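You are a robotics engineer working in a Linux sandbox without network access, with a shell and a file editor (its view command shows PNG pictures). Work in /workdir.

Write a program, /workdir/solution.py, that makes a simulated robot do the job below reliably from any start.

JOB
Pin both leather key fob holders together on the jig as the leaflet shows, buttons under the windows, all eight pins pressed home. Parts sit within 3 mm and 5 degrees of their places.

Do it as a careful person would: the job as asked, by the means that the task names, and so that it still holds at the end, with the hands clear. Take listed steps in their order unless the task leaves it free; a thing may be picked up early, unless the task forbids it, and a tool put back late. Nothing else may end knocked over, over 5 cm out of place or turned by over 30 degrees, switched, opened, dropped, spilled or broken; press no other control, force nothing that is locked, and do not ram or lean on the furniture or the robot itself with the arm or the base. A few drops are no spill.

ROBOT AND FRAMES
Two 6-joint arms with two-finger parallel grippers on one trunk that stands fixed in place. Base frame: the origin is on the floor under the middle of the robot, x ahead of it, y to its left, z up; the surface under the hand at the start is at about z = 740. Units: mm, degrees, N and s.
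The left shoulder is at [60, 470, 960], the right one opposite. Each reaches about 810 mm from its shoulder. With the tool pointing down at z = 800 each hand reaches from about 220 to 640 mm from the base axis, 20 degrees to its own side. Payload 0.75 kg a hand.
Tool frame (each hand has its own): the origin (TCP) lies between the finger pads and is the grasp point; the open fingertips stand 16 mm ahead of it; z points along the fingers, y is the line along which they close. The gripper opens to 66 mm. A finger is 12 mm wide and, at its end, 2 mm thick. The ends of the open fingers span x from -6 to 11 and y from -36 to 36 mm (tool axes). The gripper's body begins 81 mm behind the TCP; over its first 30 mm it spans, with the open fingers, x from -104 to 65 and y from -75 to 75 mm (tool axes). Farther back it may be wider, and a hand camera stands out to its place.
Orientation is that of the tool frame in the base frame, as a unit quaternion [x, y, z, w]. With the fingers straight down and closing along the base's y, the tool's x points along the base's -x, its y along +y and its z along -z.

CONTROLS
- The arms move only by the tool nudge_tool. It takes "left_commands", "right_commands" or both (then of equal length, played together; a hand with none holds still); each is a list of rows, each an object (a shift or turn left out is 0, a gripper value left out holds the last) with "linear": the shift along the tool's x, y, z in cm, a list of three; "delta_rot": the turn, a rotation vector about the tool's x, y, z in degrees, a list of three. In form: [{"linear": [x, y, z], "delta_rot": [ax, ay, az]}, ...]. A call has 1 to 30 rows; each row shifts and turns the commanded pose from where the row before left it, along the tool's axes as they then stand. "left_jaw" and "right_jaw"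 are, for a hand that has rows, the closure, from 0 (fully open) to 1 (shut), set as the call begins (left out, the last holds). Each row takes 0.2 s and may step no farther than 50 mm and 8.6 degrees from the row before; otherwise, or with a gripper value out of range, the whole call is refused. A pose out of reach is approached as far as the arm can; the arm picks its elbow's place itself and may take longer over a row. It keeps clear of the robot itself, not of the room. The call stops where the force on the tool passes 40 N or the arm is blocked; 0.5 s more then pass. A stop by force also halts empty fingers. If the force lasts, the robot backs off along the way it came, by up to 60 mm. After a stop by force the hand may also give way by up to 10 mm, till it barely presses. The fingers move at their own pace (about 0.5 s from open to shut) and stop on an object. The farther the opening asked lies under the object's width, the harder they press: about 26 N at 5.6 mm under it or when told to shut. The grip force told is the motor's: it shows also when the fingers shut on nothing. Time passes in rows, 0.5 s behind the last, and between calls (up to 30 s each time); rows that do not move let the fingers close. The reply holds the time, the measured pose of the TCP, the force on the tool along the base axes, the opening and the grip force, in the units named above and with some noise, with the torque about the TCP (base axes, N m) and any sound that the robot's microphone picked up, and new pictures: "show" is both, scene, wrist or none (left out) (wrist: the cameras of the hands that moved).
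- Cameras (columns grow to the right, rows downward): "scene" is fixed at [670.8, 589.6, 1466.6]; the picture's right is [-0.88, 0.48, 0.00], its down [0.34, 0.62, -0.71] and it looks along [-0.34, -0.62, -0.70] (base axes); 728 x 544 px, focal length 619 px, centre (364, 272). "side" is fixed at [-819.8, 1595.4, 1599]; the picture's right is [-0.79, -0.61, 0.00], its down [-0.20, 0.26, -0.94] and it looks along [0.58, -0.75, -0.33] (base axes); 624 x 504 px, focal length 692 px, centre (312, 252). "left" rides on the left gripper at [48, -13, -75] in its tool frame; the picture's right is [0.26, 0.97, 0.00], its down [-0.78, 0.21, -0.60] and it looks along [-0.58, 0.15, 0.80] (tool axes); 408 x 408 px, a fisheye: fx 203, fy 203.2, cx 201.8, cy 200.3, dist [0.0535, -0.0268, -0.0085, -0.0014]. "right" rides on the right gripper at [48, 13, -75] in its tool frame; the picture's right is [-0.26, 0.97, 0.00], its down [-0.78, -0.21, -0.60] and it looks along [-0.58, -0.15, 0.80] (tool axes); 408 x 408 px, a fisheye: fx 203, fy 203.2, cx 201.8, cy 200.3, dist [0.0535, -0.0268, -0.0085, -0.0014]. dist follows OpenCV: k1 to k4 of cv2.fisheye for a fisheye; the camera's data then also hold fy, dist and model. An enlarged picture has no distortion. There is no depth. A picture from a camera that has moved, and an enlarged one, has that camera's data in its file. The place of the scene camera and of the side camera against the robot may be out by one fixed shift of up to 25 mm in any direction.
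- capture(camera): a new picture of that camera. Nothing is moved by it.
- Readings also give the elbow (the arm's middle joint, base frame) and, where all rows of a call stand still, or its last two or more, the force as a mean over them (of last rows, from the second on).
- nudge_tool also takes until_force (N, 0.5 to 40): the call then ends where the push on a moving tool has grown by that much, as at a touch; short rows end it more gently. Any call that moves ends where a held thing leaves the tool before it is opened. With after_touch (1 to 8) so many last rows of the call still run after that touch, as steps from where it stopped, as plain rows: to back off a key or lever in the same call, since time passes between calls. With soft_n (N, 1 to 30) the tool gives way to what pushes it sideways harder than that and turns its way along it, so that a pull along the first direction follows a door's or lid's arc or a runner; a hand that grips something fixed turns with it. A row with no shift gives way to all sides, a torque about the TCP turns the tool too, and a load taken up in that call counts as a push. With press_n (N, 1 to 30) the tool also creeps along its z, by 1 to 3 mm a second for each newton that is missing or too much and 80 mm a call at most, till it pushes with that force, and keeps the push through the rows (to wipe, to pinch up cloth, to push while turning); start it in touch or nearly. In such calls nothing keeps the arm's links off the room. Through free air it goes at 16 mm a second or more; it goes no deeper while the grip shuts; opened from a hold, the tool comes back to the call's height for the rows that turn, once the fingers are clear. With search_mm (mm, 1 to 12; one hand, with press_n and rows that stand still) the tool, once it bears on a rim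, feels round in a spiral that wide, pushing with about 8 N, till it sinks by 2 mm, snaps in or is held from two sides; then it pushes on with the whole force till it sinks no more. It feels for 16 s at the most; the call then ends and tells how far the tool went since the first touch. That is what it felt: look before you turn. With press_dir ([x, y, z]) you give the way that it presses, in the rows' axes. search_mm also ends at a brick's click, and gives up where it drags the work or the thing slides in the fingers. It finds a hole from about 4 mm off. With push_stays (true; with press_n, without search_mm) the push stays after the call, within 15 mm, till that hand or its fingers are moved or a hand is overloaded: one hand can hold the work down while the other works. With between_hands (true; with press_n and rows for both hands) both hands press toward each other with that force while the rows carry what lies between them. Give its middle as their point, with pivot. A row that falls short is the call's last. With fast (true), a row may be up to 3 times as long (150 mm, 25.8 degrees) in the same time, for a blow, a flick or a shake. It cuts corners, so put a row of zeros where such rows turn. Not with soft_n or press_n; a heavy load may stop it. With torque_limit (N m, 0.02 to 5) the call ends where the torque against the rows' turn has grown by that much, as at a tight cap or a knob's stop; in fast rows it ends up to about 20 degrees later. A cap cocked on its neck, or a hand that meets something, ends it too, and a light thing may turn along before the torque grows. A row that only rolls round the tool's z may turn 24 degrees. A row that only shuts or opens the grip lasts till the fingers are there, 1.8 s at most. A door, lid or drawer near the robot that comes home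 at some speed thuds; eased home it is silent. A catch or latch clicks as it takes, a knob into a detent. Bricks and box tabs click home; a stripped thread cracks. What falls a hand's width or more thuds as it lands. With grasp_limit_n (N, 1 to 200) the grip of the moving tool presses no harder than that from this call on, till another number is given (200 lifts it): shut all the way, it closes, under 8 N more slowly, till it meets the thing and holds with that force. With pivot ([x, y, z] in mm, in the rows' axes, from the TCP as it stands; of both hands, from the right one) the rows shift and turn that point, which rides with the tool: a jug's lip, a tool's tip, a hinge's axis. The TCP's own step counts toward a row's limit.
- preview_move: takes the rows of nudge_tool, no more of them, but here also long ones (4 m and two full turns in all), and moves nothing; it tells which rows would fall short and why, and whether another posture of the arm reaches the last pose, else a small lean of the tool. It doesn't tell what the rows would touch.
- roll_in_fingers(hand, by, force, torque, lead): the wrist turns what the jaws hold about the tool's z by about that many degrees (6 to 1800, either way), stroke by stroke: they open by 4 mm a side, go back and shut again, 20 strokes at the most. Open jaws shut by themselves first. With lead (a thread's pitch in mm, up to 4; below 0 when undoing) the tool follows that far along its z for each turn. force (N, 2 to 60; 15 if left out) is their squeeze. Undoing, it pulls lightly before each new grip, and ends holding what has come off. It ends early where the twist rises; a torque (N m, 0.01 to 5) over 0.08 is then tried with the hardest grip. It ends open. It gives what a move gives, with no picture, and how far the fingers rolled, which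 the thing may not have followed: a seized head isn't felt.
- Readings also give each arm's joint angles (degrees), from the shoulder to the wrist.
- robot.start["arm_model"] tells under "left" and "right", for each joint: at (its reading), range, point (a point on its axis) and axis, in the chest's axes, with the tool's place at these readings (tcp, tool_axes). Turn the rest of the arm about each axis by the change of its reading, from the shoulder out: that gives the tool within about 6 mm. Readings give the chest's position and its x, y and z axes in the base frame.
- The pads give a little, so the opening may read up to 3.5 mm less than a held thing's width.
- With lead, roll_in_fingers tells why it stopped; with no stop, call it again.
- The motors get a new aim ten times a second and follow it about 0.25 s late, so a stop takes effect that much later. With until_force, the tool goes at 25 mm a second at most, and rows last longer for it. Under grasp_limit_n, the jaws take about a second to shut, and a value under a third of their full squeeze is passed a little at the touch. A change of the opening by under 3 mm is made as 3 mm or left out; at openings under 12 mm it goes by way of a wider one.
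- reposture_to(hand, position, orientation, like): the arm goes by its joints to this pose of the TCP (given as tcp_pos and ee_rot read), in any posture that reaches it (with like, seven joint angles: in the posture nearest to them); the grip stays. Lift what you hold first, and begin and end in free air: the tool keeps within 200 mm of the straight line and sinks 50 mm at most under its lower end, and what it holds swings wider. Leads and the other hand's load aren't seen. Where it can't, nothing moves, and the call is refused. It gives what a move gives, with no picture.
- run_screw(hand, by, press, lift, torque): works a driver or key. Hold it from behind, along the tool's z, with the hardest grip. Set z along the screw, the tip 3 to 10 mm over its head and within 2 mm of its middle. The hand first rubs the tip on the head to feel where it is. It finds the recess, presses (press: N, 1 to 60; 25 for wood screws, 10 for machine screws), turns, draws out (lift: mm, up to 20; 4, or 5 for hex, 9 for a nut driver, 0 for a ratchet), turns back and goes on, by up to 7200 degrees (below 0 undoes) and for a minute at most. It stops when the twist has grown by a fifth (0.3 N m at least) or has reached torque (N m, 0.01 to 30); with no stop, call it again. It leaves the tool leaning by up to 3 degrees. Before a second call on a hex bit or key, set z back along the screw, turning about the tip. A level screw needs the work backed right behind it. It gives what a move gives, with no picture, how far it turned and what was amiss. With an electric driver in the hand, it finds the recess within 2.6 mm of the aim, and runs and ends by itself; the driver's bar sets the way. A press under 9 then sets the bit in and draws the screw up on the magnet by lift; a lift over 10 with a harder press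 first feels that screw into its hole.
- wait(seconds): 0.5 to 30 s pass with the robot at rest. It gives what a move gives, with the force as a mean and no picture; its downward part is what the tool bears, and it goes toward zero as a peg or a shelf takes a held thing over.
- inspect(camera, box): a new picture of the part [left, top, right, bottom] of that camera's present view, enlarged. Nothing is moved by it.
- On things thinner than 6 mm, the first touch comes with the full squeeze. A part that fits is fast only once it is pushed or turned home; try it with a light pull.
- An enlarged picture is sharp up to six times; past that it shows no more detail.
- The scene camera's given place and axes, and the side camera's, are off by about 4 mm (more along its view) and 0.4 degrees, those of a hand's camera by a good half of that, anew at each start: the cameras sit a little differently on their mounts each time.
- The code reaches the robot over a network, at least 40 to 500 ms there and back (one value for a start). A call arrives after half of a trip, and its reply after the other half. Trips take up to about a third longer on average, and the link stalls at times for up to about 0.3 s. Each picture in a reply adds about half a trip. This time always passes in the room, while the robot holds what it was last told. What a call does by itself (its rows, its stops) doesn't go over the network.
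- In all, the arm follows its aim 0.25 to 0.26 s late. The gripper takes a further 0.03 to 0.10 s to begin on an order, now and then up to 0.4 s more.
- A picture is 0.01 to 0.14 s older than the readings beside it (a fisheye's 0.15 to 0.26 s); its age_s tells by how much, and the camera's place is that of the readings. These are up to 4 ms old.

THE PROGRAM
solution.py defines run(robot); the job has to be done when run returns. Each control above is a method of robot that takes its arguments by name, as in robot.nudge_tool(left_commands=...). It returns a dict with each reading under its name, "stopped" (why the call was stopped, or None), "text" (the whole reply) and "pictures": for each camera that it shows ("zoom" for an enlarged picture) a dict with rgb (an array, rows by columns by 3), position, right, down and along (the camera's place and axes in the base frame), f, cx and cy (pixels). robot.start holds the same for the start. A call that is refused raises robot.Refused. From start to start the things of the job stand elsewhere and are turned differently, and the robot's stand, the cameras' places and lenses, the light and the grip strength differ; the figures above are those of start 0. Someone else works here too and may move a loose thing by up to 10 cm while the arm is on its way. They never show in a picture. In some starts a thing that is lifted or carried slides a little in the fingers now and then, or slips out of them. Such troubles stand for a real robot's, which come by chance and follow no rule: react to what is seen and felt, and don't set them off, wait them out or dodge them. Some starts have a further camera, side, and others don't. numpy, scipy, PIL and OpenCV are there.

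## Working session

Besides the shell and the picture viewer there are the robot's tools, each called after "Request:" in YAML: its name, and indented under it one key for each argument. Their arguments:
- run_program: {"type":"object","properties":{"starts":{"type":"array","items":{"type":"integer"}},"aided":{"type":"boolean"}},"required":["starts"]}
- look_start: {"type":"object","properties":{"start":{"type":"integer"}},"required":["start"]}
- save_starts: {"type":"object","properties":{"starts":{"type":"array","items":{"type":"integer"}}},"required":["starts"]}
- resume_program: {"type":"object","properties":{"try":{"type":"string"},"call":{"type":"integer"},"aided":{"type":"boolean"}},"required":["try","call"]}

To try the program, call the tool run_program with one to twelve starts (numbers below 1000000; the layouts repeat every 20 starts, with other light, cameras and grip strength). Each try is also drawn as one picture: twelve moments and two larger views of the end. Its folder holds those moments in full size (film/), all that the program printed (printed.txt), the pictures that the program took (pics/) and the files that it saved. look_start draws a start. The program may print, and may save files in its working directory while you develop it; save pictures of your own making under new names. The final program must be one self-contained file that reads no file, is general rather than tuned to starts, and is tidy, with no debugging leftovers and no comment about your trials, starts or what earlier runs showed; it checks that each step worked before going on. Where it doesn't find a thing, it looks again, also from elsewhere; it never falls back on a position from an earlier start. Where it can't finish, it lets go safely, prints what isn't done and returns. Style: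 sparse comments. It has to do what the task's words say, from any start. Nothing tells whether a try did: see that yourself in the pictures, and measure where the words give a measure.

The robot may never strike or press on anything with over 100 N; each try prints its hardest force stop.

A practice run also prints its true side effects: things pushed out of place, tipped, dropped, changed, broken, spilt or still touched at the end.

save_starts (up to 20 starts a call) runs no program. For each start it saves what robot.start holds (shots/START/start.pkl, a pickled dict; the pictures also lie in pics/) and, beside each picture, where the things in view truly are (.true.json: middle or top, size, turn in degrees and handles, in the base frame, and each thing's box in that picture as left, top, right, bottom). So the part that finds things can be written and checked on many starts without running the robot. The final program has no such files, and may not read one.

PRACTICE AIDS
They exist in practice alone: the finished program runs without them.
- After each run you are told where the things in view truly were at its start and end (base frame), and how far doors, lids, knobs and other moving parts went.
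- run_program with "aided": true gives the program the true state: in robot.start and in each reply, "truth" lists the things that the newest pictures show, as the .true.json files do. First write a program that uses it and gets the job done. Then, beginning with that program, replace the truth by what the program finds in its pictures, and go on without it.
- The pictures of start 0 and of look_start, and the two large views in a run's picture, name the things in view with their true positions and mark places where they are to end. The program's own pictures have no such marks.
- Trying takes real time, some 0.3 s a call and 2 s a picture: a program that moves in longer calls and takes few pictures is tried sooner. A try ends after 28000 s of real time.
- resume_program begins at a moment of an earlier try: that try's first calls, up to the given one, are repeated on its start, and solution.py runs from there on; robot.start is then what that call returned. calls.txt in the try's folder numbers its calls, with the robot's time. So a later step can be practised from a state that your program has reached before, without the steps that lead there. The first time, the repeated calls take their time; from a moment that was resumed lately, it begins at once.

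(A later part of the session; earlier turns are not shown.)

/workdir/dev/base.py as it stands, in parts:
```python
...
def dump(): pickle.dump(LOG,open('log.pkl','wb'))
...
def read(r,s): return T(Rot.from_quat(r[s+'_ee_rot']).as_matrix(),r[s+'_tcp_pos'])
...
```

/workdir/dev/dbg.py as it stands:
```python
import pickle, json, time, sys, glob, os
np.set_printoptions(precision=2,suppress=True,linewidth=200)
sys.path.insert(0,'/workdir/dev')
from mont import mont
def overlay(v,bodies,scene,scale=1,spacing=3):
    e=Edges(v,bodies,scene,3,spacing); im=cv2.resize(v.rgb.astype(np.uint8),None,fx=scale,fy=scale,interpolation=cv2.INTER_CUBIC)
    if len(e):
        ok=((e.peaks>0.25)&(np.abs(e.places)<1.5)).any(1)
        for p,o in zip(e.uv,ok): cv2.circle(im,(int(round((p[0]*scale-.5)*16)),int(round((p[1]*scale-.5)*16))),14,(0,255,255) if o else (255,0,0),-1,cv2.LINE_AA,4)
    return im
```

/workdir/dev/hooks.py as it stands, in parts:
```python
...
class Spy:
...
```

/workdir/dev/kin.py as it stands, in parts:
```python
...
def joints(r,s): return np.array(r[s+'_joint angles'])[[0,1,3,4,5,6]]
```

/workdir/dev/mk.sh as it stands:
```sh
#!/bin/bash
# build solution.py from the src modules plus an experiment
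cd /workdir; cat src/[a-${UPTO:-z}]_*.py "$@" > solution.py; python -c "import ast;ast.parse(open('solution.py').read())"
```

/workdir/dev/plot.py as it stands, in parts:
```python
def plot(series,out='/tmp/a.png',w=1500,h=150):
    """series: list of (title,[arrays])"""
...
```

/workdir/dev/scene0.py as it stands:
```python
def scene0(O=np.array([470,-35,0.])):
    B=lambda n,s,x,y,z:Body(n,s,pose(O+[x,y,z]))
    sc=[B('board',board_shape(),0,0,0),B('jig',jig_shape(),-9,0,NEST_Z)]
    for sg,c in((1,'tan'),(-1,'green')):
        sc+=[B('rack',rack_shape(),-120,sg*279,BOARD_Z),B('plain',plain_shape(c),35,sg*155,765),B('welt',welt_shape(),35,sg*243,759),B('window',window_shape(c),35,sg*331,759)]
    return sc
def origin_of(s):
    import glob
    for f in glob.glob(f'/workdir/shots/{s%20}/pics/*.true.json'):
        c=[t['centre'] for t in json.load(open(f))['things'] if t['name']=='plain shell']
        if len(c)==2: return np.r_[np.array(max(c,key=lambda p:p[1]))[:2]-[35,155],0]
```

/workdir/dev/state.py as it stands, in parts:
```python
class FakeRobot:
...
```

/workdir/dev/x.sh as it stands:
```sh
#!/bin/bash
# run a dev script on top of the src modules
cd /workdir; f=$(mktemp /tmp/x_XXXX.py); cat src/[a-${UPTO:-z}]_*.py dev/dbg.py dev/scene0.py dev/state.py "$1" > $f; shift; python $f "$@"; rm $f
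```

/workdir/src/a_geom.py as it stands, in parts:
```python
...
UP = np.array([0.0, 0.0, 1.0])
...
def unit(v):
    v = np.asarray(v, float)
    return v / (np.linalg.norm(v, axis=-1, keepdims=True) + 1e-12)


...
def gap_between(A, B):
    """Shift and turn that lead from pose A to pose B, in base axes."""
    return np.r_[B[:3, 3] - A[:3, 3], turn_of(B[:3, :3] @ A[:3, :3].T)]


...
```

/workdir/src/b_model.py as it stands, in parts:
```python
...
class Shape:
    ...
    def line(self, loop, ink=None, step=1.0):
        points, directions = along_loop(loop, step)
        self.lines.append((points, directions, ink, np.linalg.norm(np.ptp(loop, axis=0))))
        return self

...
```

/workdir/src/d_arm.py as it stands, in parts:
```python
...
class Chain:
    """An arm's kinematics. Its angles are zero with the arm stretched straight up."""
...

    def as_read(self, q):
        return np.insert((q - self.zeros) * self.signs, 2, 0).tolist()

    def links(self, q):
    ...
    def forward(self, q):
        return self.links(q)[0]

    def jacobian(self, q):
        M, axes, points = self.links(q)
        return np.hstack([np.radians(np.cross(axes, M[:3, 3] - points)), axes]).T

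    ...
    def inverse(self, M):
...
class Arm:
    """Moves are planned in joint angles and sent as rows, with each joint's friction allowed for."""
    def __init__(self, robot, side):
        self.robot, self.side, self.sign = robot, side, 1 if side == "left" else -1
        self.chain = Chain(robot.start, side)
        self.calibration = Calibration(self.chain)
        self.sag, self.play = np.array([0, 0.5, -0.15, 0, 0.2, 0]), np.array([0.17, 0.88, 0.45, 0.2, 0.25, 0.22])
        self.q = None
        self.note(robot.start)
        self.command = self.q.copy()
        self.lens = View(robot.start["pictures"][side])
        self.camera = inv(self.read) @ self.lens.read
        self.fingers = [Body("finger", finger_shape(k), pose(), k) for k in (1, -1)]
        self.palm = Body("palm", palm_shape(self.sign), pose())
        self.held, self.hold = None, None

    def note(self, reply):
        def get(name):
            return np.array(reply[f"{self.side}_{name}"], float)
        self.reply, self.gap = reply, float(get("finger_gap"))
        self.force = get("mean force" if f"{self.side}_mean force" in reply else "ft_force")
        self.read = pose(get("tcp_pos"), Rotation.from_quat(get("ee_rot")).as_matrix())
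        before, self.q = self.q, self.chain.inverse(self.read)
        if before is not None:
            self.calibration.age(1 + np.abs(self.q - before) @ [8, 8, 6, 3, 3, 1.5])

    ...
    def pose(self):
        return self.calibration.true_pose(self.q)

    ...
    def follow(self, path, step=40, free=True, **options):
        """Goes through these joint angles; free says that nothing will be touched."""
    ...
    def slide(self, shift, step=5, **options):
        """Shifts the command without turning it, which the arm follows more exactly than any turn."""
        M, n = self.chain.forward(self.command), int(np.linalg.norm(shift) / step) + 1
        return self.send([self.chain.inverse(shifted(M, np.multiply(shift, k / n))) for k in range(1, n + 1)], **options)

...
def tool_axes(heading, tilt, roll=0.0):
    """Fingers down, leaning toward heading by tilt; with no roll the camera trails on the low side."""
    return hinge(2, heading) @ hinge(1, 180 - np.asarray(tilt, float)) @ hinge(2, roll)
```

```bash
cd /workdir && cat dev/plot.py dev/e_id.py; cat > /tmp/ss.py <<'E'
import re,glob,numpy as np,cv2
np.set_printoptions(precision=2,suppress=True,linewidth=200)
def load(f):
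    R=[]
    for l in open(f):
        if l.startswith('creep'): continue
        a=[np.array(x.split(),float) for x in re.findall(r'\[([^\]]*)\]',l)]; w=l.split()
        R.append(dict(call=int(w[0]),side=w[1],n=int(w[2]),dc=a[0],dq=a[1],lag=a[2],q=a[3]))
    return R
im=np.full((800,1200,3),255,np.uint8)
for fi,f in enumerate(['runs/021_start1/joints.txt','runs/021_start2/joints.txt','runs/022_start1/joints.txt','runs/022_start3/joints.txt','runs/022_start4/joints.txt']):
    R=load(f); groups=[]; g=[]
    for r in R:
        if np.abs(r['dq']).max()>4 or r['n']==0:
            groups.append(g); g=[]
        else: g.append(r)
    for g in groups:
        if len(g)<7: continue
        lag=np.array([r['lag'] for r in g]); dq=np.array([r['dq'] for r in g])
        for j in range(6):
            c=(lag[:,j].max()+lag[:,j].min())/2
            pull=-(lag[:,j]-dq[:,j]-c); s=[400,100,130,300,200,300][j]
            for p,d in zip(pull,dq[:,j]):
                if abs(p*s)<195 and abs(d*s)<195: cv2.circle(im,(int(j%3*400+200+p*s),int(j//3*400+200-d*s)),2,[(255,0,0),(0,0,255),(200,100,0),(0,150,0),(0,0,0)][fi],-1)
for j in range(6):
    x,y=j%3*400,j//3*400; s=[400,100,130,300,200,300][j]
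    cv2.line(im,(x,y+200),(x+400,y+200),(200,200,200)); cv2.line(im,(x+200,y),(x+200,y+400),(200,200,200)); cv2.line(im,(x,y+400),(x+400,y),(200,200,200)); cv2.rectangle(im,(x,y),(x+400,y+400),(0,0,0)); cv2.putText(im,'j%d +-%.2f'%(j,200/s),(x+5,y+20),0,.6,(0,0,0))
cv2.imwrite('/tmp/a.png',im)
E
python /tmp/ss.py
```

```text
def plot(series,out='/tmp/a.png',w=1500,h=150):
    """series: list of (title,[arrays])"""
    cols=[(255,0,0),(0,0,255),(0,150,0),(0,0,0)]; ims=[]
    for title,arrs in series:
        im=np.full((h,w,3),255,np.uint8); lo=min(np.min(a) for a in arrs); hi=max(np.max(a) for a in arrs)+1e-9
        for a,c in zip(arrs,cols):
            p=np.column_stack([np.arange(len(a))*(w-10)/len(a)+5,h-5-(np.asarray(a)-lo)/(hi-lo)*(h-10)]).astype(np.int32)
            cv2.polylines(im,[p],False,c,1,cv2.LINE_AA)
        cv2.putText(im,'%s [%.2f %.2f]'%(title,lo,hi),(5,12),0,0.45,(0,0,0)); im[-1]=0; ims.append(im)
    cv2.imwrite(out,np.vstack(ims))
def run(robot):
    r=Spy(robot); arm=Arm(r,'left'); log=[]; rng=np.random.default_rng(1)
    Arm(r,'right').follow([Chain(robot.start,'right').inverse(pose([340,-470,1040],tool_axes(0,10,90)))])
    q0=arm.chain.inverse(pose([461,21,960],tool_axes(0,30,180)))
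    arm.follow([q0]); q0=arm.chain.inverse(pose([461,21,850],tool_axes(0,30,180))); arm.follow([q0])
    def rec(tag):
        q1=arm.q; arm.note(r.wait(seconds=1.0)); log.append((tag,arm.command.copy(),q1,arm.q.copy(),arm.reply['left_joint angles']))
    rec('start')
    for j,step in ((4,0.08),(0,0.04),(2,0.1),(3,0.1)):
        for s in [1]*10+[-1]*20+[1]*10:
            arm.send([arm.command+s*step*np.eye(6)[j]]); rec('j%d'%j)
    out=unit(np.r_[arm.read[:2,3]-arm.chain.shoulder[:2],0])
    for s in [1]*12+[-1]*24+[1]*12:
        arm.slide(out*0.3*s); rec('rad')
    for s in [-1]*30:
        arm.slide(UP*0.5*s); rec('down')
    c=arm.chain.forward(arm.command)[:3,3]
    for k in range(60):
        arm.slide(c+rng.normal(0,1.5,3)-arm.chain.forward(arm.command)[:3,3]); rec('rand')
    pickle.dump(log,open('log.pkl','wb'))
```

View /tmp/a.png

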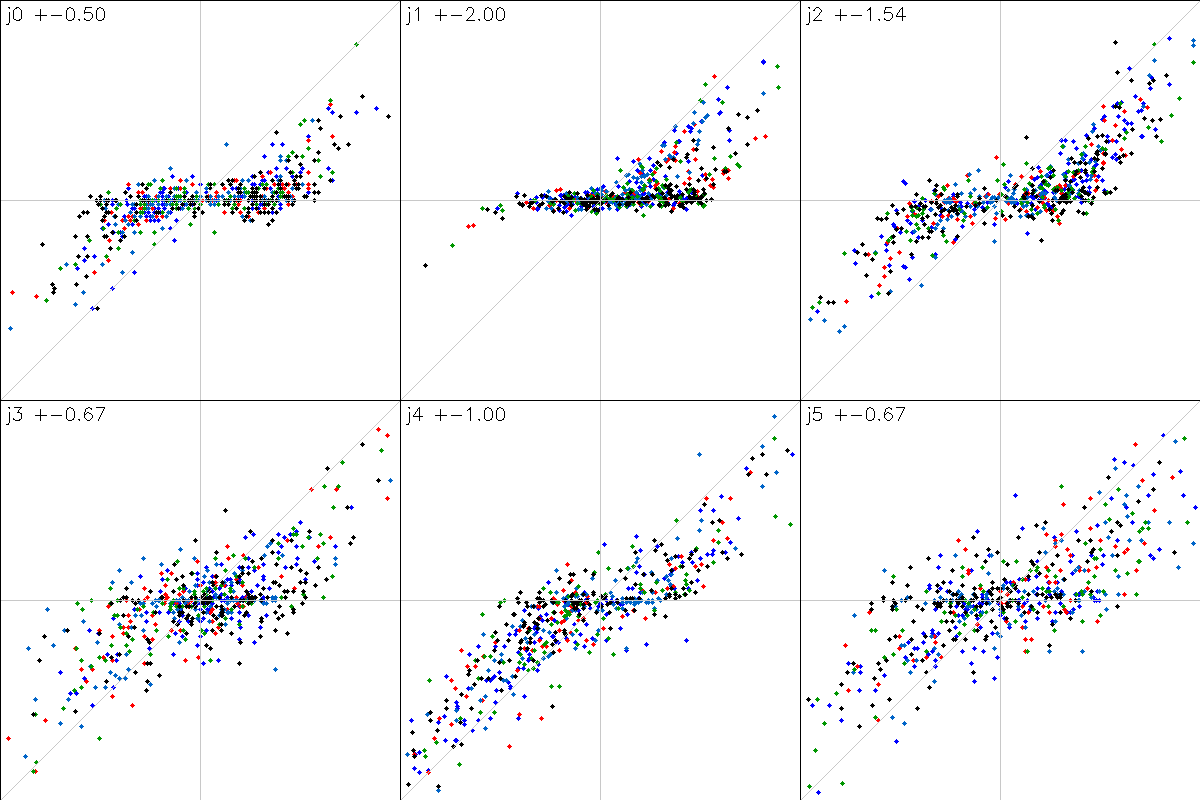

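```bash
cd /workdir && sed -n 171,182p runs/021_start1/calls.txt | cut -c1-420; awk '$1>=170 && $1<=171' runs/021_start1/joints.txt | sed 's/  */ /g' | cut -c1-250; ls runs/*/log.pkl
```

```text
171 256.2 s nudge_tool
172 257.5 s nudge_tool
173 258.6 s nudge_tool
174 259.8 s nudge_tool
175 260.9 s nudge_tool
176 262.2 s nudge_tool
177 263.4 s nudge_tool
178 264.5 s nudge_tool
179 265.6 s nudge_tool
180 266.8 s nudge_tool
181 267.9 s nudge_tool
182 269.2 s nudge_tool
170 l 2 dc [ 0.02 -0.72 1.39 0.07 -0.67 -0.13] dq [ 0.04 -0.04 0.74 0.11 -0.85 -0.16] lag [-0.11 1.21 -2.07 -0.07 1.05 0.24] q [-52. 64. 45. 12. 62. 122.] sag [-0.03 0.79 -1.79 -0.11 1.05 0.15] play [0.1 0.37 0.51 0.12 0.21 0.18]
171 l 2 dc [-0.2 -0.15 -0.05 0.01 0.23 -0.17] dq [ 0.01 0.05 -0. -0.01 0.13 -0.21] lag [ 0.1 1.41 -2.02 -0.1 0.95 0.2 ] q [-52. 64. 45. 12. 62. 122.] sag [-0.02 0.83 -1.71 -0.07 0.96 0.12] play [0.1 0.38 0.49 0.11 0.19 0.17]
runs/003_start0/log.pkl
runs/004_start0/log.pkl
runs/005_start0/log.pkl
runs/006_start19/log.pkl
runs/006_start4/log.pkl
runs/006_start8/log.pkl
runs/007_start0/log.pkl
runs/017_start0/log.pkl
```

```bash
cd /workdir && cat > dev/e_id.py <<'E'
def run(robot):
    r=Spy(robot); arm=Arm(r,'left'); log=[]; rng=np.random.default_rng(1)
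    Arm(r,'right').follow([Chain(robot.start,'right').inverse(pose([340,-470,1040],tool_axes(0,10,90)))])
    q0=arm.chain.inverse(pose([461,21,980],tool_axes(0,25,180)))
    arm.follow([q0]); q0=arm.chain.inverse(pose([461,21,870],tool_axes(0,25,180))); arm.follow([q0])
    def rec(tag): log.append((tag,arm.command.copy(),arm.q.copy(),arm.read[:3,3],arm.chain.forward(arm.command)[:3,3],arm.force))
    rec('start')
    out=unit(np.r_[arm.read[:2,3]-arm.chain.shoulder[:2],0]); side=np.cross(UP,out)
    for tag,d,step,n in (('rad',out,0.4,20),('tan',side,0.25,12),('up',-UP,0.6,25)):
        for s in [1]*n+[-1]*2*n+[1]*n:
            arm.slide(d*step*s); rec(tag)
    pickle.dump(log,open('log.pkl','wb'))
E
dev/mk.sh dev/hooks.py dev/e_id.py
```

```text
(no output)
```

Request:
run_program:
  starts: [1,4]
  aided: true

```text
start 1: the program ran to its end; ended at 223 s after 231 calls; force stops 0; side effects: none; picture: runs/023_start1/film.png
truly, at the start (base frame, mm): plain shell middle [505.0, 120.0, 763.0], turned 0.0 degrees; car remote middle [407.0, 118.0, 761.0], turned 128.0 degrees; ring welt middle [488.0, 208.0, 761.0], turned 0.0 degrees; window shell middle [505.0, 296.0, 765.0], turned 0.0 degrees; plain shell middle [505.0, -190.0, 763.0], turned 0.0 degrees; car remote middle [370.0, -185.0, 761.0], turned 0.0 degrees; ring welt middle [489.0, -278.0, 761.0], turned 0.0 degrees; window shell middle [505.0, -366.0, 765.0], turned 0.0 degrees; stitching pin middle [325.0, -29.0, 758.0], turned 43.0 degrees; stitching pin middle [295.0, -31.0, 746.0], turned 76.0 degrees; stitching pin middle [377.0, 297.0, 758.0], turned -39.0 degrees; stitching pin middle [321.0, 257.0, 758.0], turned -34.0 degrees; stitching pin middle [350.0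, -106.0, 758.0], turned 59.0 degrees; stitching pin middle [347.0, -221.0, 758.0], turned 72.0 degrees; stitching pin middle [377.0, -224.0, 758.0], turned 66.0 degrees; stitching pin middle [295.0, -311.0, 750.0], turned -36.0 degrees
truly, at the end (base frame, mm): plain shell middle [505.0, 120.0, 763.0], turned 0.0 degrees; car remote middle [407.0, 118.0, 761.0], turned 128.0 degrees; ring welt middle [488.0, 208.0, 761.0], turned 0.0 degrees; window shell middle [505.0, 296.0, 765.0], turned 0.0 degrees; plain shell middle [505.0, -190.0, 763.0], turned 0.0 degrees; car remote middle [370.0, -185.0, 761.0], turned 0.0 degrees; ring welt middle [489.0, -278.0, 761.0], turned 0.0 degrees; window shell middle [505.0, -366.0, 765.0], turned 0.0 degrees; stitching pin middle [325.0, -29.0, 758.0], turned 43.0 degrees; stitching pin middle [295.0, -31.0, 746.0], turned 76.0 degrees; stitching pin middle [377.0, 297.0, 758.0], turned -39.0 degrees; stitching pin middle [321.0, 257.0, 758.0], turned -34.0 degrees; stitching pin middle [350.0, -106.0, 758.0], turned 59.0 degrees; stitching pin middle [347.0, -221.0, 758.0], turned 72.0 degrees; stitching pin middle [377.0, -224.0, 758.0], turned 66.0 degrees; stitching pin middle [295.0, -311.0, 750.0], turned -36.0 degrees

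start 4: the program ran to its end; ended at 184 s after 231 calls; force stops 0; side effects: none; picture: runs/023_start4/film.png
truly, at the start (base frame, mm): plain shell middle [505.0, 120.0, 763.0], turned 0.0 degrees; car remote middle [421.0, 118.0, 761.0], turned -105.0 degrees; ring welt middle [489.0, 208.0, 761.0], turned 0.0 degrees; window shell middle [505.0, 296.0, 765.0], turned 0.0 degrees; plain shell middle [505.0, -190.0, 763.0], turned 0.0 degrees; car remote middle [396.0, -197.0, 761.0], turned 78.0 degrees; ring welt middle [489.0, -278.0, 761.0], turned 0.0 degrees; window shell middle [505.0, -366.0, 765.0], turned 0.0 degrees; stitching pin middle [334.0, -116.0, 758.0], turned -129.0 degrees; stitching pin middle [399.0, 266.0, 758.0], turned 81.0 degrees; stitching pin middle [301.0, 59.0, 751.0], turned 131.0 degrees; stitching pin middle [603.0, 246.0, 760.0], turned 17.0 degrees; stitching pin middle [570.0, -318.0, 758.0], turned 86.0 degrees; stitching pin middle [370.0, -297.0, 758.0], turned -84.0 degrees; stitching pin middle [394.0, -254.0, 758.0], turned 108.0 degrees; stitching pin middle [320.0, -163.0, 758.0], turned -172.0 degrees
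truly, at the end (base frame, mm): plain shell middle [505.0, 120.0, 763.0], turned 0.0 degrees; car remote middle [421.0, 118.0, 761.0], turned -105.0 degrees; ring welt middle [489.0, 208.0, 761.0], turned 0.0 degrees; window shell middle [505.0, 296.0, 765.0], turned 0.0 degrees; plain shell middle [505.0, -190.0, 763.0], turned 0.0 degrees; car remote middle [396.0, -197.0, 761.0], turned 78.0 degrees; ring welt middle [489.0, -278.0, 761.0], turned 0.0 degrees; window shell middle [505.0, -366.0, 765.0], turned 0.0 degrees; stitching pin middle [334.0, -116.0, 758.0], turned -129.0 degrees; stitching pin middle [399.0, 266.0, 758.0], turned 81.0 degrees; stitching pin middle [301.0, 59.0, 751.0], turned 131.0 degrees; stitching pin middle [603.0, 246.0, 760.0], turned 17.0 degrees; stitching pin middle [570.0, -318.0, 758.0], turned 86.0 degrees; stitching pin middle [370.0, -297.0, 758.0], turned -84.0 degrees; stitching pin middle [394.0, -254.0, 758.0], turned 108.0 degrees; stitching pin middle [320.0, -163.0, 758.0], turned -172.0 degrees
```

```bash
cd /workdir && cat > /tmp/p.py <<'E'
import pickle,numpy as np,cv2,sys
sys.path.insert(0,'dev'); from plot import plot
S=[]
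for s in (1,4):
    L=pickle.load(open(f'runs/023_start{s}/log.pkl','rb'))
    c,q,p,pc=(np.array([l[k] for l in L]) for k in (1,2,3,4))
    S+=[('s%d j%d'%(s,j),[c[:,j]-c[0,j],q[:,j]-q[0,j]]) for j in (0,1,2,4)]
plot(S,h=125)
E
python /tmp/p.py
```

```text
Traceback (most recent call last):
  File "/tmp/p.py", line 8, in <module>
    plot(S,h=125)
    ~~~~^^^^^^^^^
  File "/workdir/dev/plot.py", line 5, in plot
    im=np.full((h,w,3),255,np.uint8); lo=min(np.min(a) for a in arrs); hi=max(np.max(a) for a in arrs)+1e-9
       ^^
NameError: name 'np' is not defined
```

View /tmp/a.png

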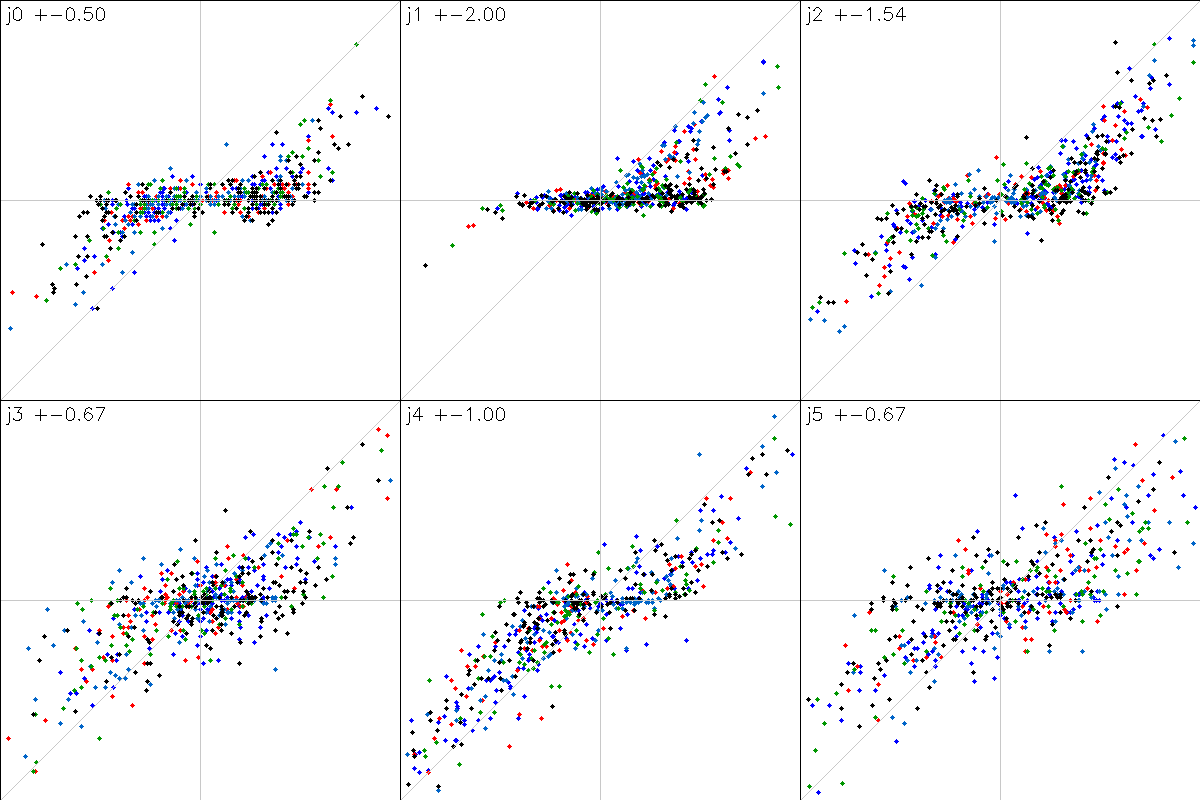

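```bash
cd /workdir && sed -i '1i import numpy as np, cv2' dev/plot.py && python /tmp/p.py
```

```text
(no output)
```

View /tmp/a.png

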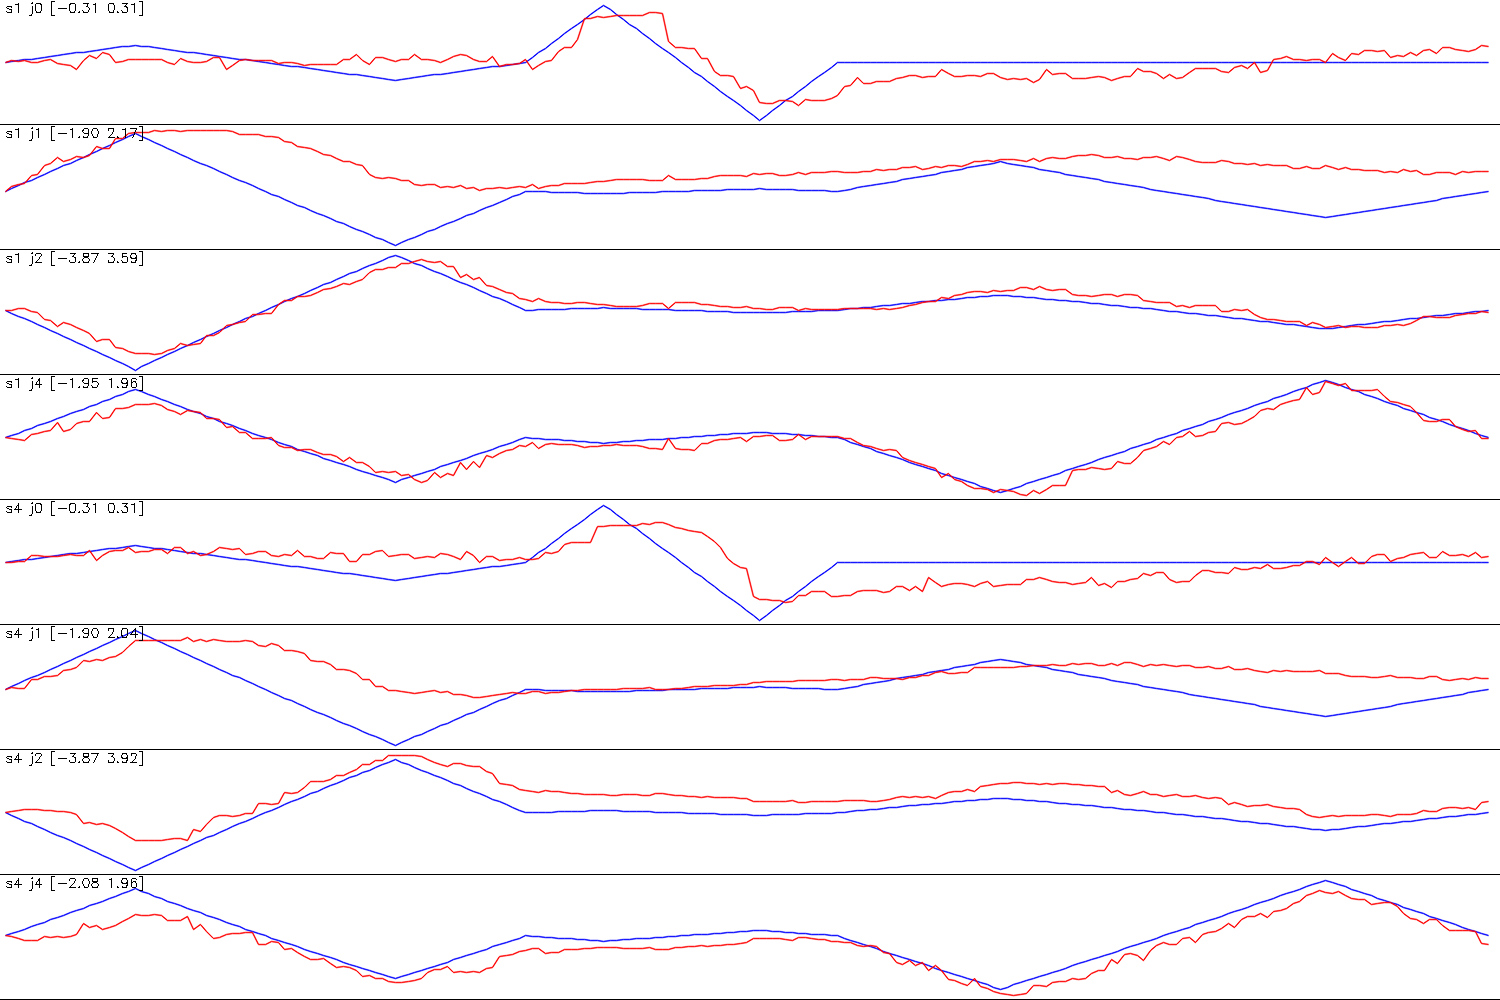

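```bash
cd /workdir && cat > /tmp/p.py <<'E'
from plot import plot
S=[]
for s in (1,4):
    L=pickle.load(open(f'runs/023_start{s}/log.pkl','rb')); ch=Chain(FakeRobot(s).start,'left')
    c,q,p,pc=(np.array([l[k] for l in L]) for k in (1,2,3,4))
    out=unit(np.r_[p[0,:2]-ch.shoulder[:2],0]); side=np.cross(UP,out)
    S+=[('s%d %s'%(s,n),[(pc-pc[0])@d,(p-p[0])@d]) for n,d in (('rad',out),('tan',side),('z',UP))]
    o=np.array([gap_between(ch.forward(c[0]),ch.forward(x))[3:] for x in q])
    S+=[('rot',[o@side-(o@side).mean(),o@out-(o@out).mean()])]
plot(S,h=125)
L=pickle.load(open('runs/017_start0/log.pkl','rb')); ch=Chain(FakeRobot(0).start,'left')
for l in L[165:177]: print(l[0],ch.as_read(l[3]) and np.array(ch.as_read(l[3])),l[4],l[3]-l[2])
print(FakeRobot(1).start['left_ee_rot'],FakeRobot(1).start['left_tcp_pos'],FakeRobot(1).start['left_joint angles'])
E
dev/x.sh /tmp/p.py
```

```text
rad [  55.96   47.31    0.     62.83  -29.79   56.33 -110.1 ] [56.0, 47.3, 0.0, 63.0, -29.9, 56.2, -110.1] [-0.01  0.02 -0.04 -0.    0.02  0.  ]
rad [  55.95   47.32    0.     62.81  -29.79   56.34 -110.11] [56.0, 47.3, 0.0, 63.0, -30.0, 56.2, -110.1] [0. 0. 0. 0. 0. 0.]
rad [  55.94   47.33    0.     62.78  -29.78   56.36 -110.14] [56.0, 47.3, 0.0, 62.9, -30.0, 56.2, -110.1] [ 0.01  0.01 -0.02 -0.01  0.01  0.02]
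rad [  55.96   47.24    0.     62.97  -29.93   56.12 -109.97] [56.0, 47.3, 0.0, 62.9, -30.0, 56.2, -110.1] [-0.02 -0.09  0.21  0.16 -0.24 -0.18]
rad [  55.94   47.33    0.     62.76  -29.91   56.26 -110.3 ] [55.9, 47.3, 0.0, 62.8, -29.9, 56.2, -110.3] [ 0.02  0.02 -0.05 -0.02  0.02  0.04]
rad [  55.91   47.3     0.     62.77  -29.86   56.19 -110.22] [55.9, 47.3, 0.0, 62.7, -29.9, 56.2, -110.3] [ 0.03 -0.05  0.07 -0.04 -0.14  0.01]
rad [  55.9    47.33    0.     62.68  -29.84   56.24 -110.27] [55.9, 47.3, 0.0, 62.7, -29.9, 56.3, -110.3] [ 0.    0.02 -0.06 -0.01  0.03  0.03]
rad [  55.87   47.42    0.     62.43  -29.78   56.37 -110.39] [55.9, 47.4, 0.0, 62.5, -29.9, 56.4, -110.3] [ 0.02  0.11 -0.28 -0.06  0.13  0.12]
rad [  55.92   47.52    0.     62.21  -29.93   56.59 -110.22] [55.9, 47.4, 0.0, 62.5, -29.9, 56.4, -110.3] [-0.02  0.02 -0.04  0.12 -0.01 -0.08]
rad [  55.92   47.52    0.     62.21  -29.93   56.59 -110.22] [55.9, 47.4, 0.0, 62.5, -29.9, 56.4, -110.3] [ 0.    0.01  0.    0.   -0.01 -0.01]
rad [  55.92   47.51    0.     62.25  -29.94   56.56 -110.21] [55.9, 47.4, 0.0, 62.5, -29.9, 56.4, -110.3] [ 0.01 -0.01  0.04  0.01 -0.03 -0.01]
rad [  55.89   47.55    0.     62.16  -29.79   56.63 -110.34] [55.9, 47.4, 0.0, 62.5, -29.9, 56.4, -110.3] [ 0.03  0.04 -0.09 -0.15  0.07  0.13]
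[0.002, 1.0, 0.007, -0.005] [343.2, 78.8, 967.8] [54.1, 26.8, 0.0, 69.6, 0.0, 84.6, 53.8]
```

View /tmp/a.png

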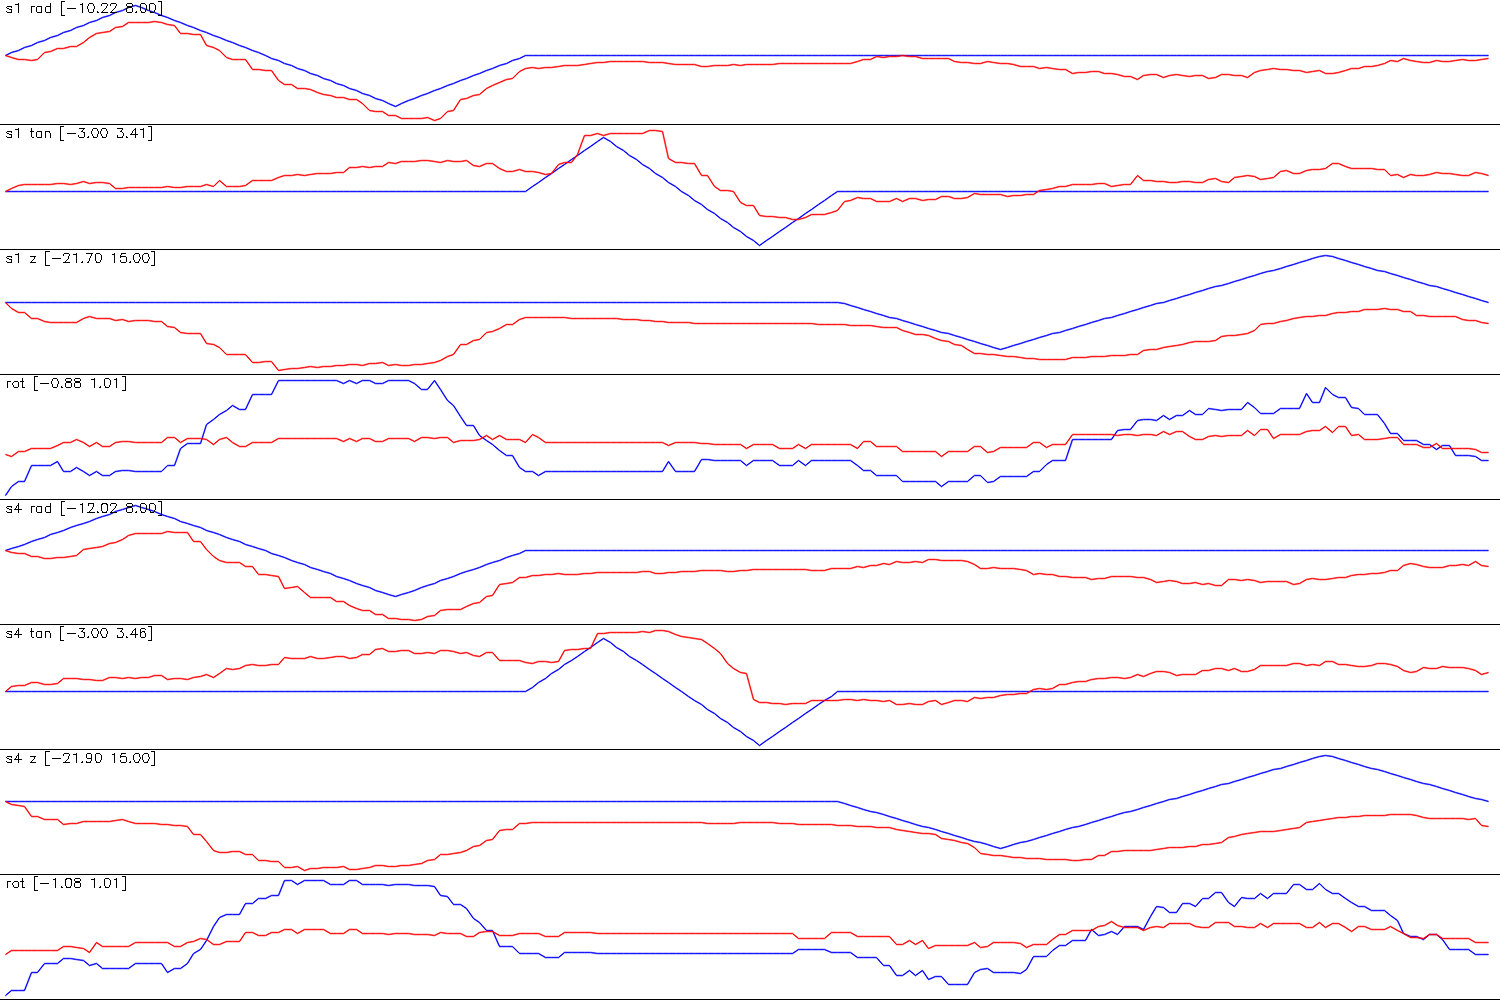

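```bash
cd /workdir && python - <<'E'
s=open('src/d_arm.py').read()
s=s.replace('''    def as_read(self, q):
        return np.insert((q - self.zeros) * self.signs, 2, 0).tolist()
''','''    def settle(self, angles, M):
        """The joint angles that agree best with the rounded readings of both the joints and the tool."""
        q = np.delete(angles, 2) * self.signs + self.zeros
        J = self.jacobian(q)
        return q + np.linalg.solve(J.T @ J + 1.2 * np.eye(6), J.T @ gap_between(self.forward(q), M))
''')
s=s.replace("before, self.q = self.q, self.chain.inverse(self.read)","before, self.q = self.q, self.chain.settle(get(\"joint angles\"), self.read)")
s=s.replace("        self.command = self.q.copy()\n        self.lens","        self.command = self.chain.inverse(self.read)\n        self.lens")
open('src/d_arm.py','w').write(s)
E
cat > dev/e_id.py <<'E'
def run(robot):
    r=Spy(robot); arm=Arm(r,'left'); log=[]; rng=np.random.default_rng(1)
    Arm(r,'right').follow([Chain(robot.start,'right').inverse(pose([340,-470,1040],tool_axes(0,10,90)))])
    q0=arm.chain.inverse(pose([461,21,980],tool_axes(-20,55,180)))
    arm.follow([q0]); q0=arm.chain.inverse(pose([461,21,880],tool_axes(-20,55,180))); arm.follow([q0])
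    def rec(tag): log.append((tag,arm.command.copy(),arm.q.copy(),arm.read,arm.force,arm.reply['left_joint angles']))
    rec('start'); c=arm.chain.forward(arm.command)[:3,3]
    out=unit(np.r_[arm.read[:2,3]-arm.chain.shoulder[:2],0]); side=np.cross(UP,out); B=np.column_stack([out,side,UP])
    for k in range(330):
        here=arm.chain.forward(arm.command)[:3,3]; w=rng.choice([0.3,0.6,1.0,1.5])
        arm.slide(w*(0.25*(c-here)+B@(rng.normal(0,1,3)*[2.5,2,6])),2.5,still=1); rec('rand')
    pickle.dump(log,open('log.pkl','wb'))
E
dev/mk.sh dev/hooks.py dev/e_id.py
```

```text
(no output)
```

Request:
run_program:
  starts: [1,4]
  aided: true

```text
start 1: the program ran to its end; ended at 492 s after 333 calls; force stops 0; side effects: none; picture: runs/024_start1/film.png
truly, at the start (base frame, mm): plain shell middle [505.0, 120.0, 763.0], turned 0.0 degrees; car remote middle [407.0, 118.0, 761.0], turned 128.0 degrees; ring welt middle [488.0, 208.0, 761.0], turned 0.0 degrees; window shell middle [505.0, 296.0, 765.0], turned 0.0 degrees; plain shell middle [505.0, -190.0, 763.0], turned 0.0 degrees; car remote middle [370.0, -185.0, 761.0], turned 0.0 degrees; ring welt middle [489.0, -278.0, 761.0], turned 0.0 degrees; window shell middle [505.0, -366.0, 765.0], turned 0.0 degrees; stitching pin middle [325.0, -29.0, 758.0], turned 43.0 degrees; stitching pin middle [295.0, -31.0, 746.0], turned 76.0 degrees; stitching pin middle [377.0, 297.0, 758.0], turned -39.0 degrees; stitching pin middle [321.0, 257.0, 758.0], turned -34.0 degrees; stitching pin middle [350.0, -106.0, 758.0], turned 59.0 degrees; stitching pin middle [347.0, -221.0, 758.0], turned 72.0 degrees; stitching pin middle [377.0, -224.0, 758.0], turned 66.0 degrees; stitching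 pin middle [295.0, -311.0, 750.0], turned -36.0 degrees
truly, at the end (base frame, mm): plain shell middle [505.0, 120.0, 763.0], turned 0.0 degrees; car remote middle [407.0, 118.0, 761.0], turned 128.0 degrees; ring welt middle [488.0, 208.0, 761.0], turned 0.0 degrees; window shell middle [505.0, 296.0, 765.0], turned 0.0 degrees; plain shell middle [505.0, -190.0, 763.0], turned 0.0 degrees; car remote middle [370.0, -185.0, 761.0], turned 0.0 degrees; ring welt middle [489.0, -278.0, 761.0], turned 0.0 degrees; window shell middle [505.0, -366.0, 765.0], turned 0.0 degrees; stitching pin middle [325.0, -29.0, 758.0], turned 43.0 degrees; stitching pin middle [295.0, -31.0, 746.0], turned 76.0 degrees; stitching pin middle [377.0, 297.0, 758.0], turned -39.0 degrees; stitching pin middle [321.0, 257.0, 758.0], turned -34.0 degrees; stitching pin middle [350.0, -106.0, 758.0], turned 59.0 degrees; stitching pin middle [347.0, -221.0, 758.0], turned 72.0 degrees; stitching pin middle [377.0, -224.0, 758.0], turned 66.0 degrees; stitching pin middle [295.0, -311.0, 750.0], turned -36.0 degrees

start 4: the program ran to its end; ended at 436 s after 333 calls; force stops 0; side effects: none; picture: runs/024_start4/film.png
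truly, at the start (base frame, mm): plain shell middle [505.0, 120.0, 763.0], turned 0.0 degrees; car remote middle [421.0, 118.0, 761.0], turned -105.0 degrees; ring welt middle [489.0, 208.0, 761.0], turned 0.0 degrees; window shell middle [505.0, 296.0, 765.0], turned 0.0 degrees; plain shell middle [505.0, -190.0, 763.0], turned 0.0 degrees; car remote middle [396.0, -197.0, 761.0], turned 78.0 degrees; ring welt middle [489.0, -278.0, 761.0], turned 0.0 degrees; window shell middle [505.0, -366.0, 765.0], turned 0.0 degrees; stitching pin middle [334.0, -116.0, 758.0], turned -129.0 degrees; stitching pin middle [399.0, 266.0, 758.0], turned 81.0 degrees; stitching pin middle [301.0, 59.0, 751.0], turned 131.0 degrees; stitching pin middle [603.0, 246.0, 760.0], turned 17.0 degrees; stitching pin middle [570.0, -318.0, 758.0], turned 86.0 degrees; stitching pin middle [370.0, -297.0, 758.0], turned -84.0 degrees; stitching pin middle [394.0, -254.0, 758.0], turned 108.0 degrees; stitching pin middle [320.0, -163.0, 758.0], turned -172.0 degrees
truly, at the end (base frame, mm): plain shell middle [505.0, 120.0, 763.0], turned 0.0 degrees; car remote middle [421.0, 118.0, 761.0], turned -105.0 degrees; ring welt middle [489.0, 208.0, 761.0], turned 0.0 degrees; window shell middle [505.0, 296.0, 765.0], turned 0.0 degrees; plain shell middle [505.0, -190.0, 763.0], turned 0.0 degrees; car remote middle [396.0, -197.0, 761.0], turned 78.0 degrees; ring welt middle [489.0, -278.0, 761.0], turned 0.0 degrees; window shell middle [505.0, -366.0, 765.0], turned 0.0 degrees; stitching pin middle [334.0, -116.0, 758.0], turned -129.0 degrees; stitching pin middle [399.0, 266.0, 758.0], turned 81.0 degrees; stitching pin middle [301.0, 59.0, 751.0], turned 131.0 degrees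; stitching pin middle [603.0, 246.0, 760.0], turned 17.0 degrees; stitching pin middle [570.0, -318.0, 758.0], turned 86.0 degrees; stitching pin middle [370.0, -297.0, 758.0], turned -84.0 degrees; stitching pin middle [394.0, -254.0, 758.0], turned 108.0 degrees; stitching pin middle [320.0, -163.0, 758.0], turned -172.0 degrees
```

```bash
cd /workdir && cat > /tmp/p.py <<'E'
im=np.full((800,1600,3),255,np.uint8); sc=[400,90,130,300,300,300]
for row,s in enumerate((1,4)):
    L=pickle.load(open(f'runs/024_start{s}/log.pkl','rb')); ch=Chain(FakeRobot(s).start,'left')
    c,q=(np.array([l[k] for l in L]) for k in (1,2))
    res=np.array([gap_between(ch.forward(l[2]),l[3]) for l in L]); jr=np.array([np.delete(l[5],2)*ch.signs+ch.zeros for l in L])-q
    print(q[0],'res',res.mean(0),res.std(0),'joint',jr.mean(0),jr.std(0)); print(ch.jacobian(q[0])[:3])
    for col,j in enumerate((0,1,2,4)):
        lag=q[:,j]-c[:,j]; mid=(np.percentile(lag,97)+np.percentile(lag,3))/2; x,y=col*400,row*400
        cv2.line(im,(x,y+200),(x+400,y+200),(200,200,200)); cv2.line(im,(x+200,y),(x+200,y+400),(200,200,200)); cv2.line(im,(x,y+400),(x+400,y),(200,200,200)); cv2.rectangle(im,(x,y),(x+400,y+400),(0,0,0)); cv2.putText(im,'j%d +-%.2f mid %.2f'%(j,200/sc[j],mid),(x+5,y+20),0,.6,(0,0,0))
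        for p,d,dc in zip(c[1:,j]+mid-q[:-1,j],np.diff(q[:,j]),np.diff(c[:,j])):
            if abs(p*sc[j])<195 and abs(d*sc[j])<195: cv2.circle(im,(int(x+200+p*sc[j]),int(y+200-d*sc[j])),2,(255,0,0) if dc*p>0 else (0,0,255),-1)
cv2.imwrite('/tmp/a.png',im)
E
dev/x.sh /tmp/p.py
```

```text
[-57.82  46.18  79.59  80.45  30.67  76.78] res [ 0.    0.   -0.   -0.01  0.03  0.  ] [0.01 0.01 0.01 0.03 0.04 0.04] joint [-0.02 -0.01 -0.01  0.02  0.01  0.01] [0.03 0.03 0.03 0.02 0.03 0.02]
[[  7.83  -0.72  -2.69   0.8    1.58   0.  ]
 [  7.     1.15   4.28  -0.71   3.04  -0.  ]
 [ -0.   -10.36  -6.51   1.42   0.64   0.  ]]
[-57.75  46.42  79.22  79.77  30.09  77.88] res [ 0.01 -0.01 -0.    0.01  0.04  0.02] [0.01 0.01 0.01 0.03 0.04 0.04] joint [-0.01 -0.03  0.03  0.02  0.02  0.01] [0.03 0.04 0.04 0.02 0.03 0.02]
[[  7.87  -0.74  -2.7    0.8    1.59   0.  ]
 [  7.     1.17   4.28  -0.68   3.05  -0.  ]
 [ -0.   -10.39  -6.52   1.4    0.58   0.  ]]
```

View /tmp/a.png

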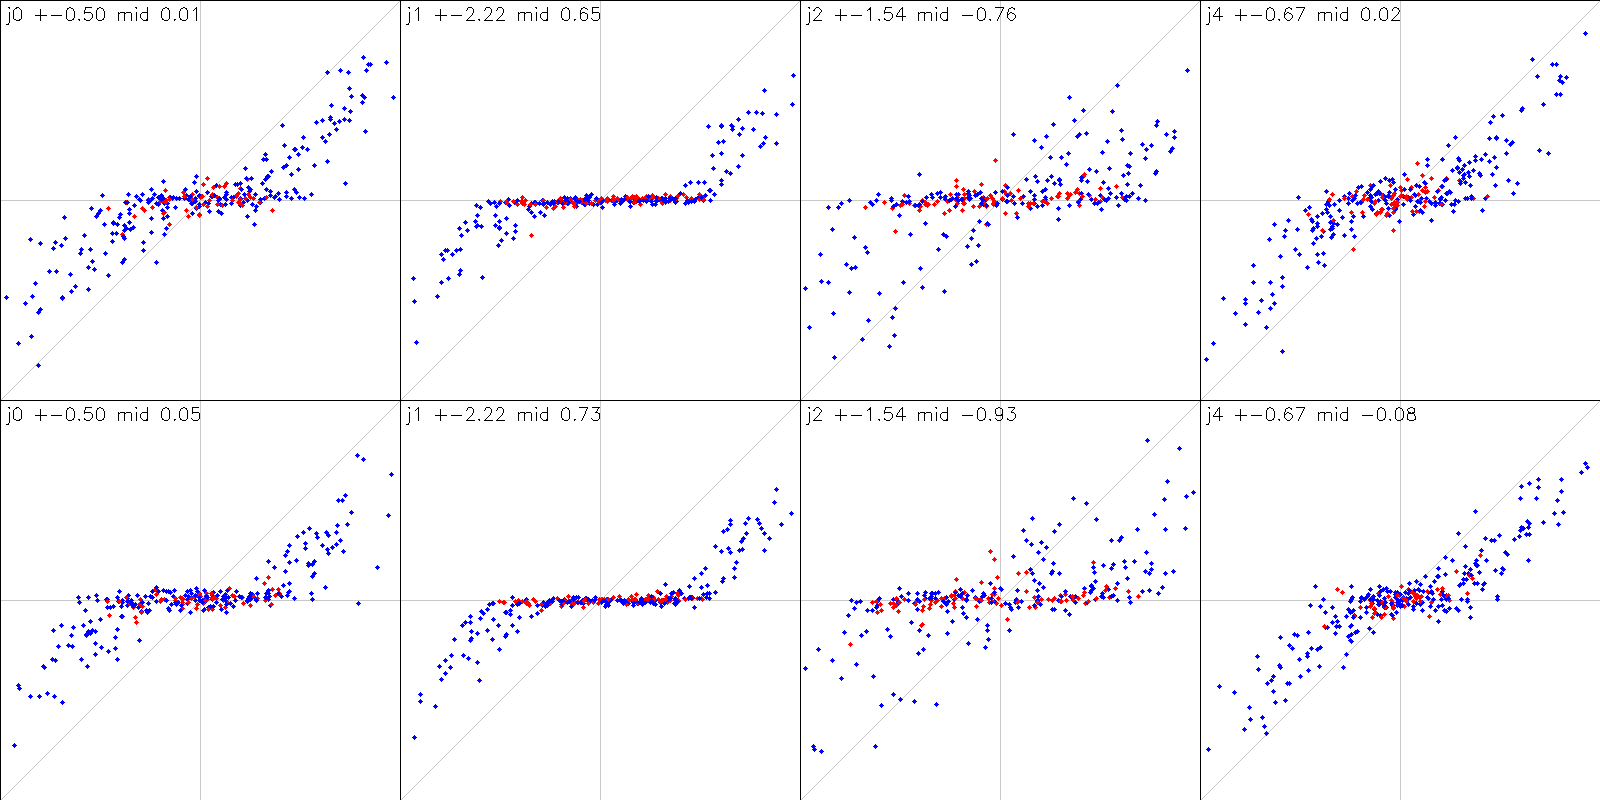

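```bash
cd /workdir && cat > /tmp/p.py <<'E'
from plot import plot
S=[]
for row,s in enumerate((1,4)):
    L=pickle.load(open(f'runs/024_start{s}/log.pkl','rb')); ch=Chain(FakeRobot(s).start,'left')
    c,q=(np.array([l[k] for l in L]) for k in (1,2)); F=np.array([l[4] for l in L])
    tau=np.array([ch.jacobian(x)[:3].T@f*57.3/1000+0 for x,f in zip(q,F)])
    S+=[('s%d lag j%d'%(s,j),[q[:,j]-c[:,j]]) for j in (0,1,2,4)]
plot(S,h=125)
E
dev/x.sh /tmp/p.py
```

```text
(no output)
```

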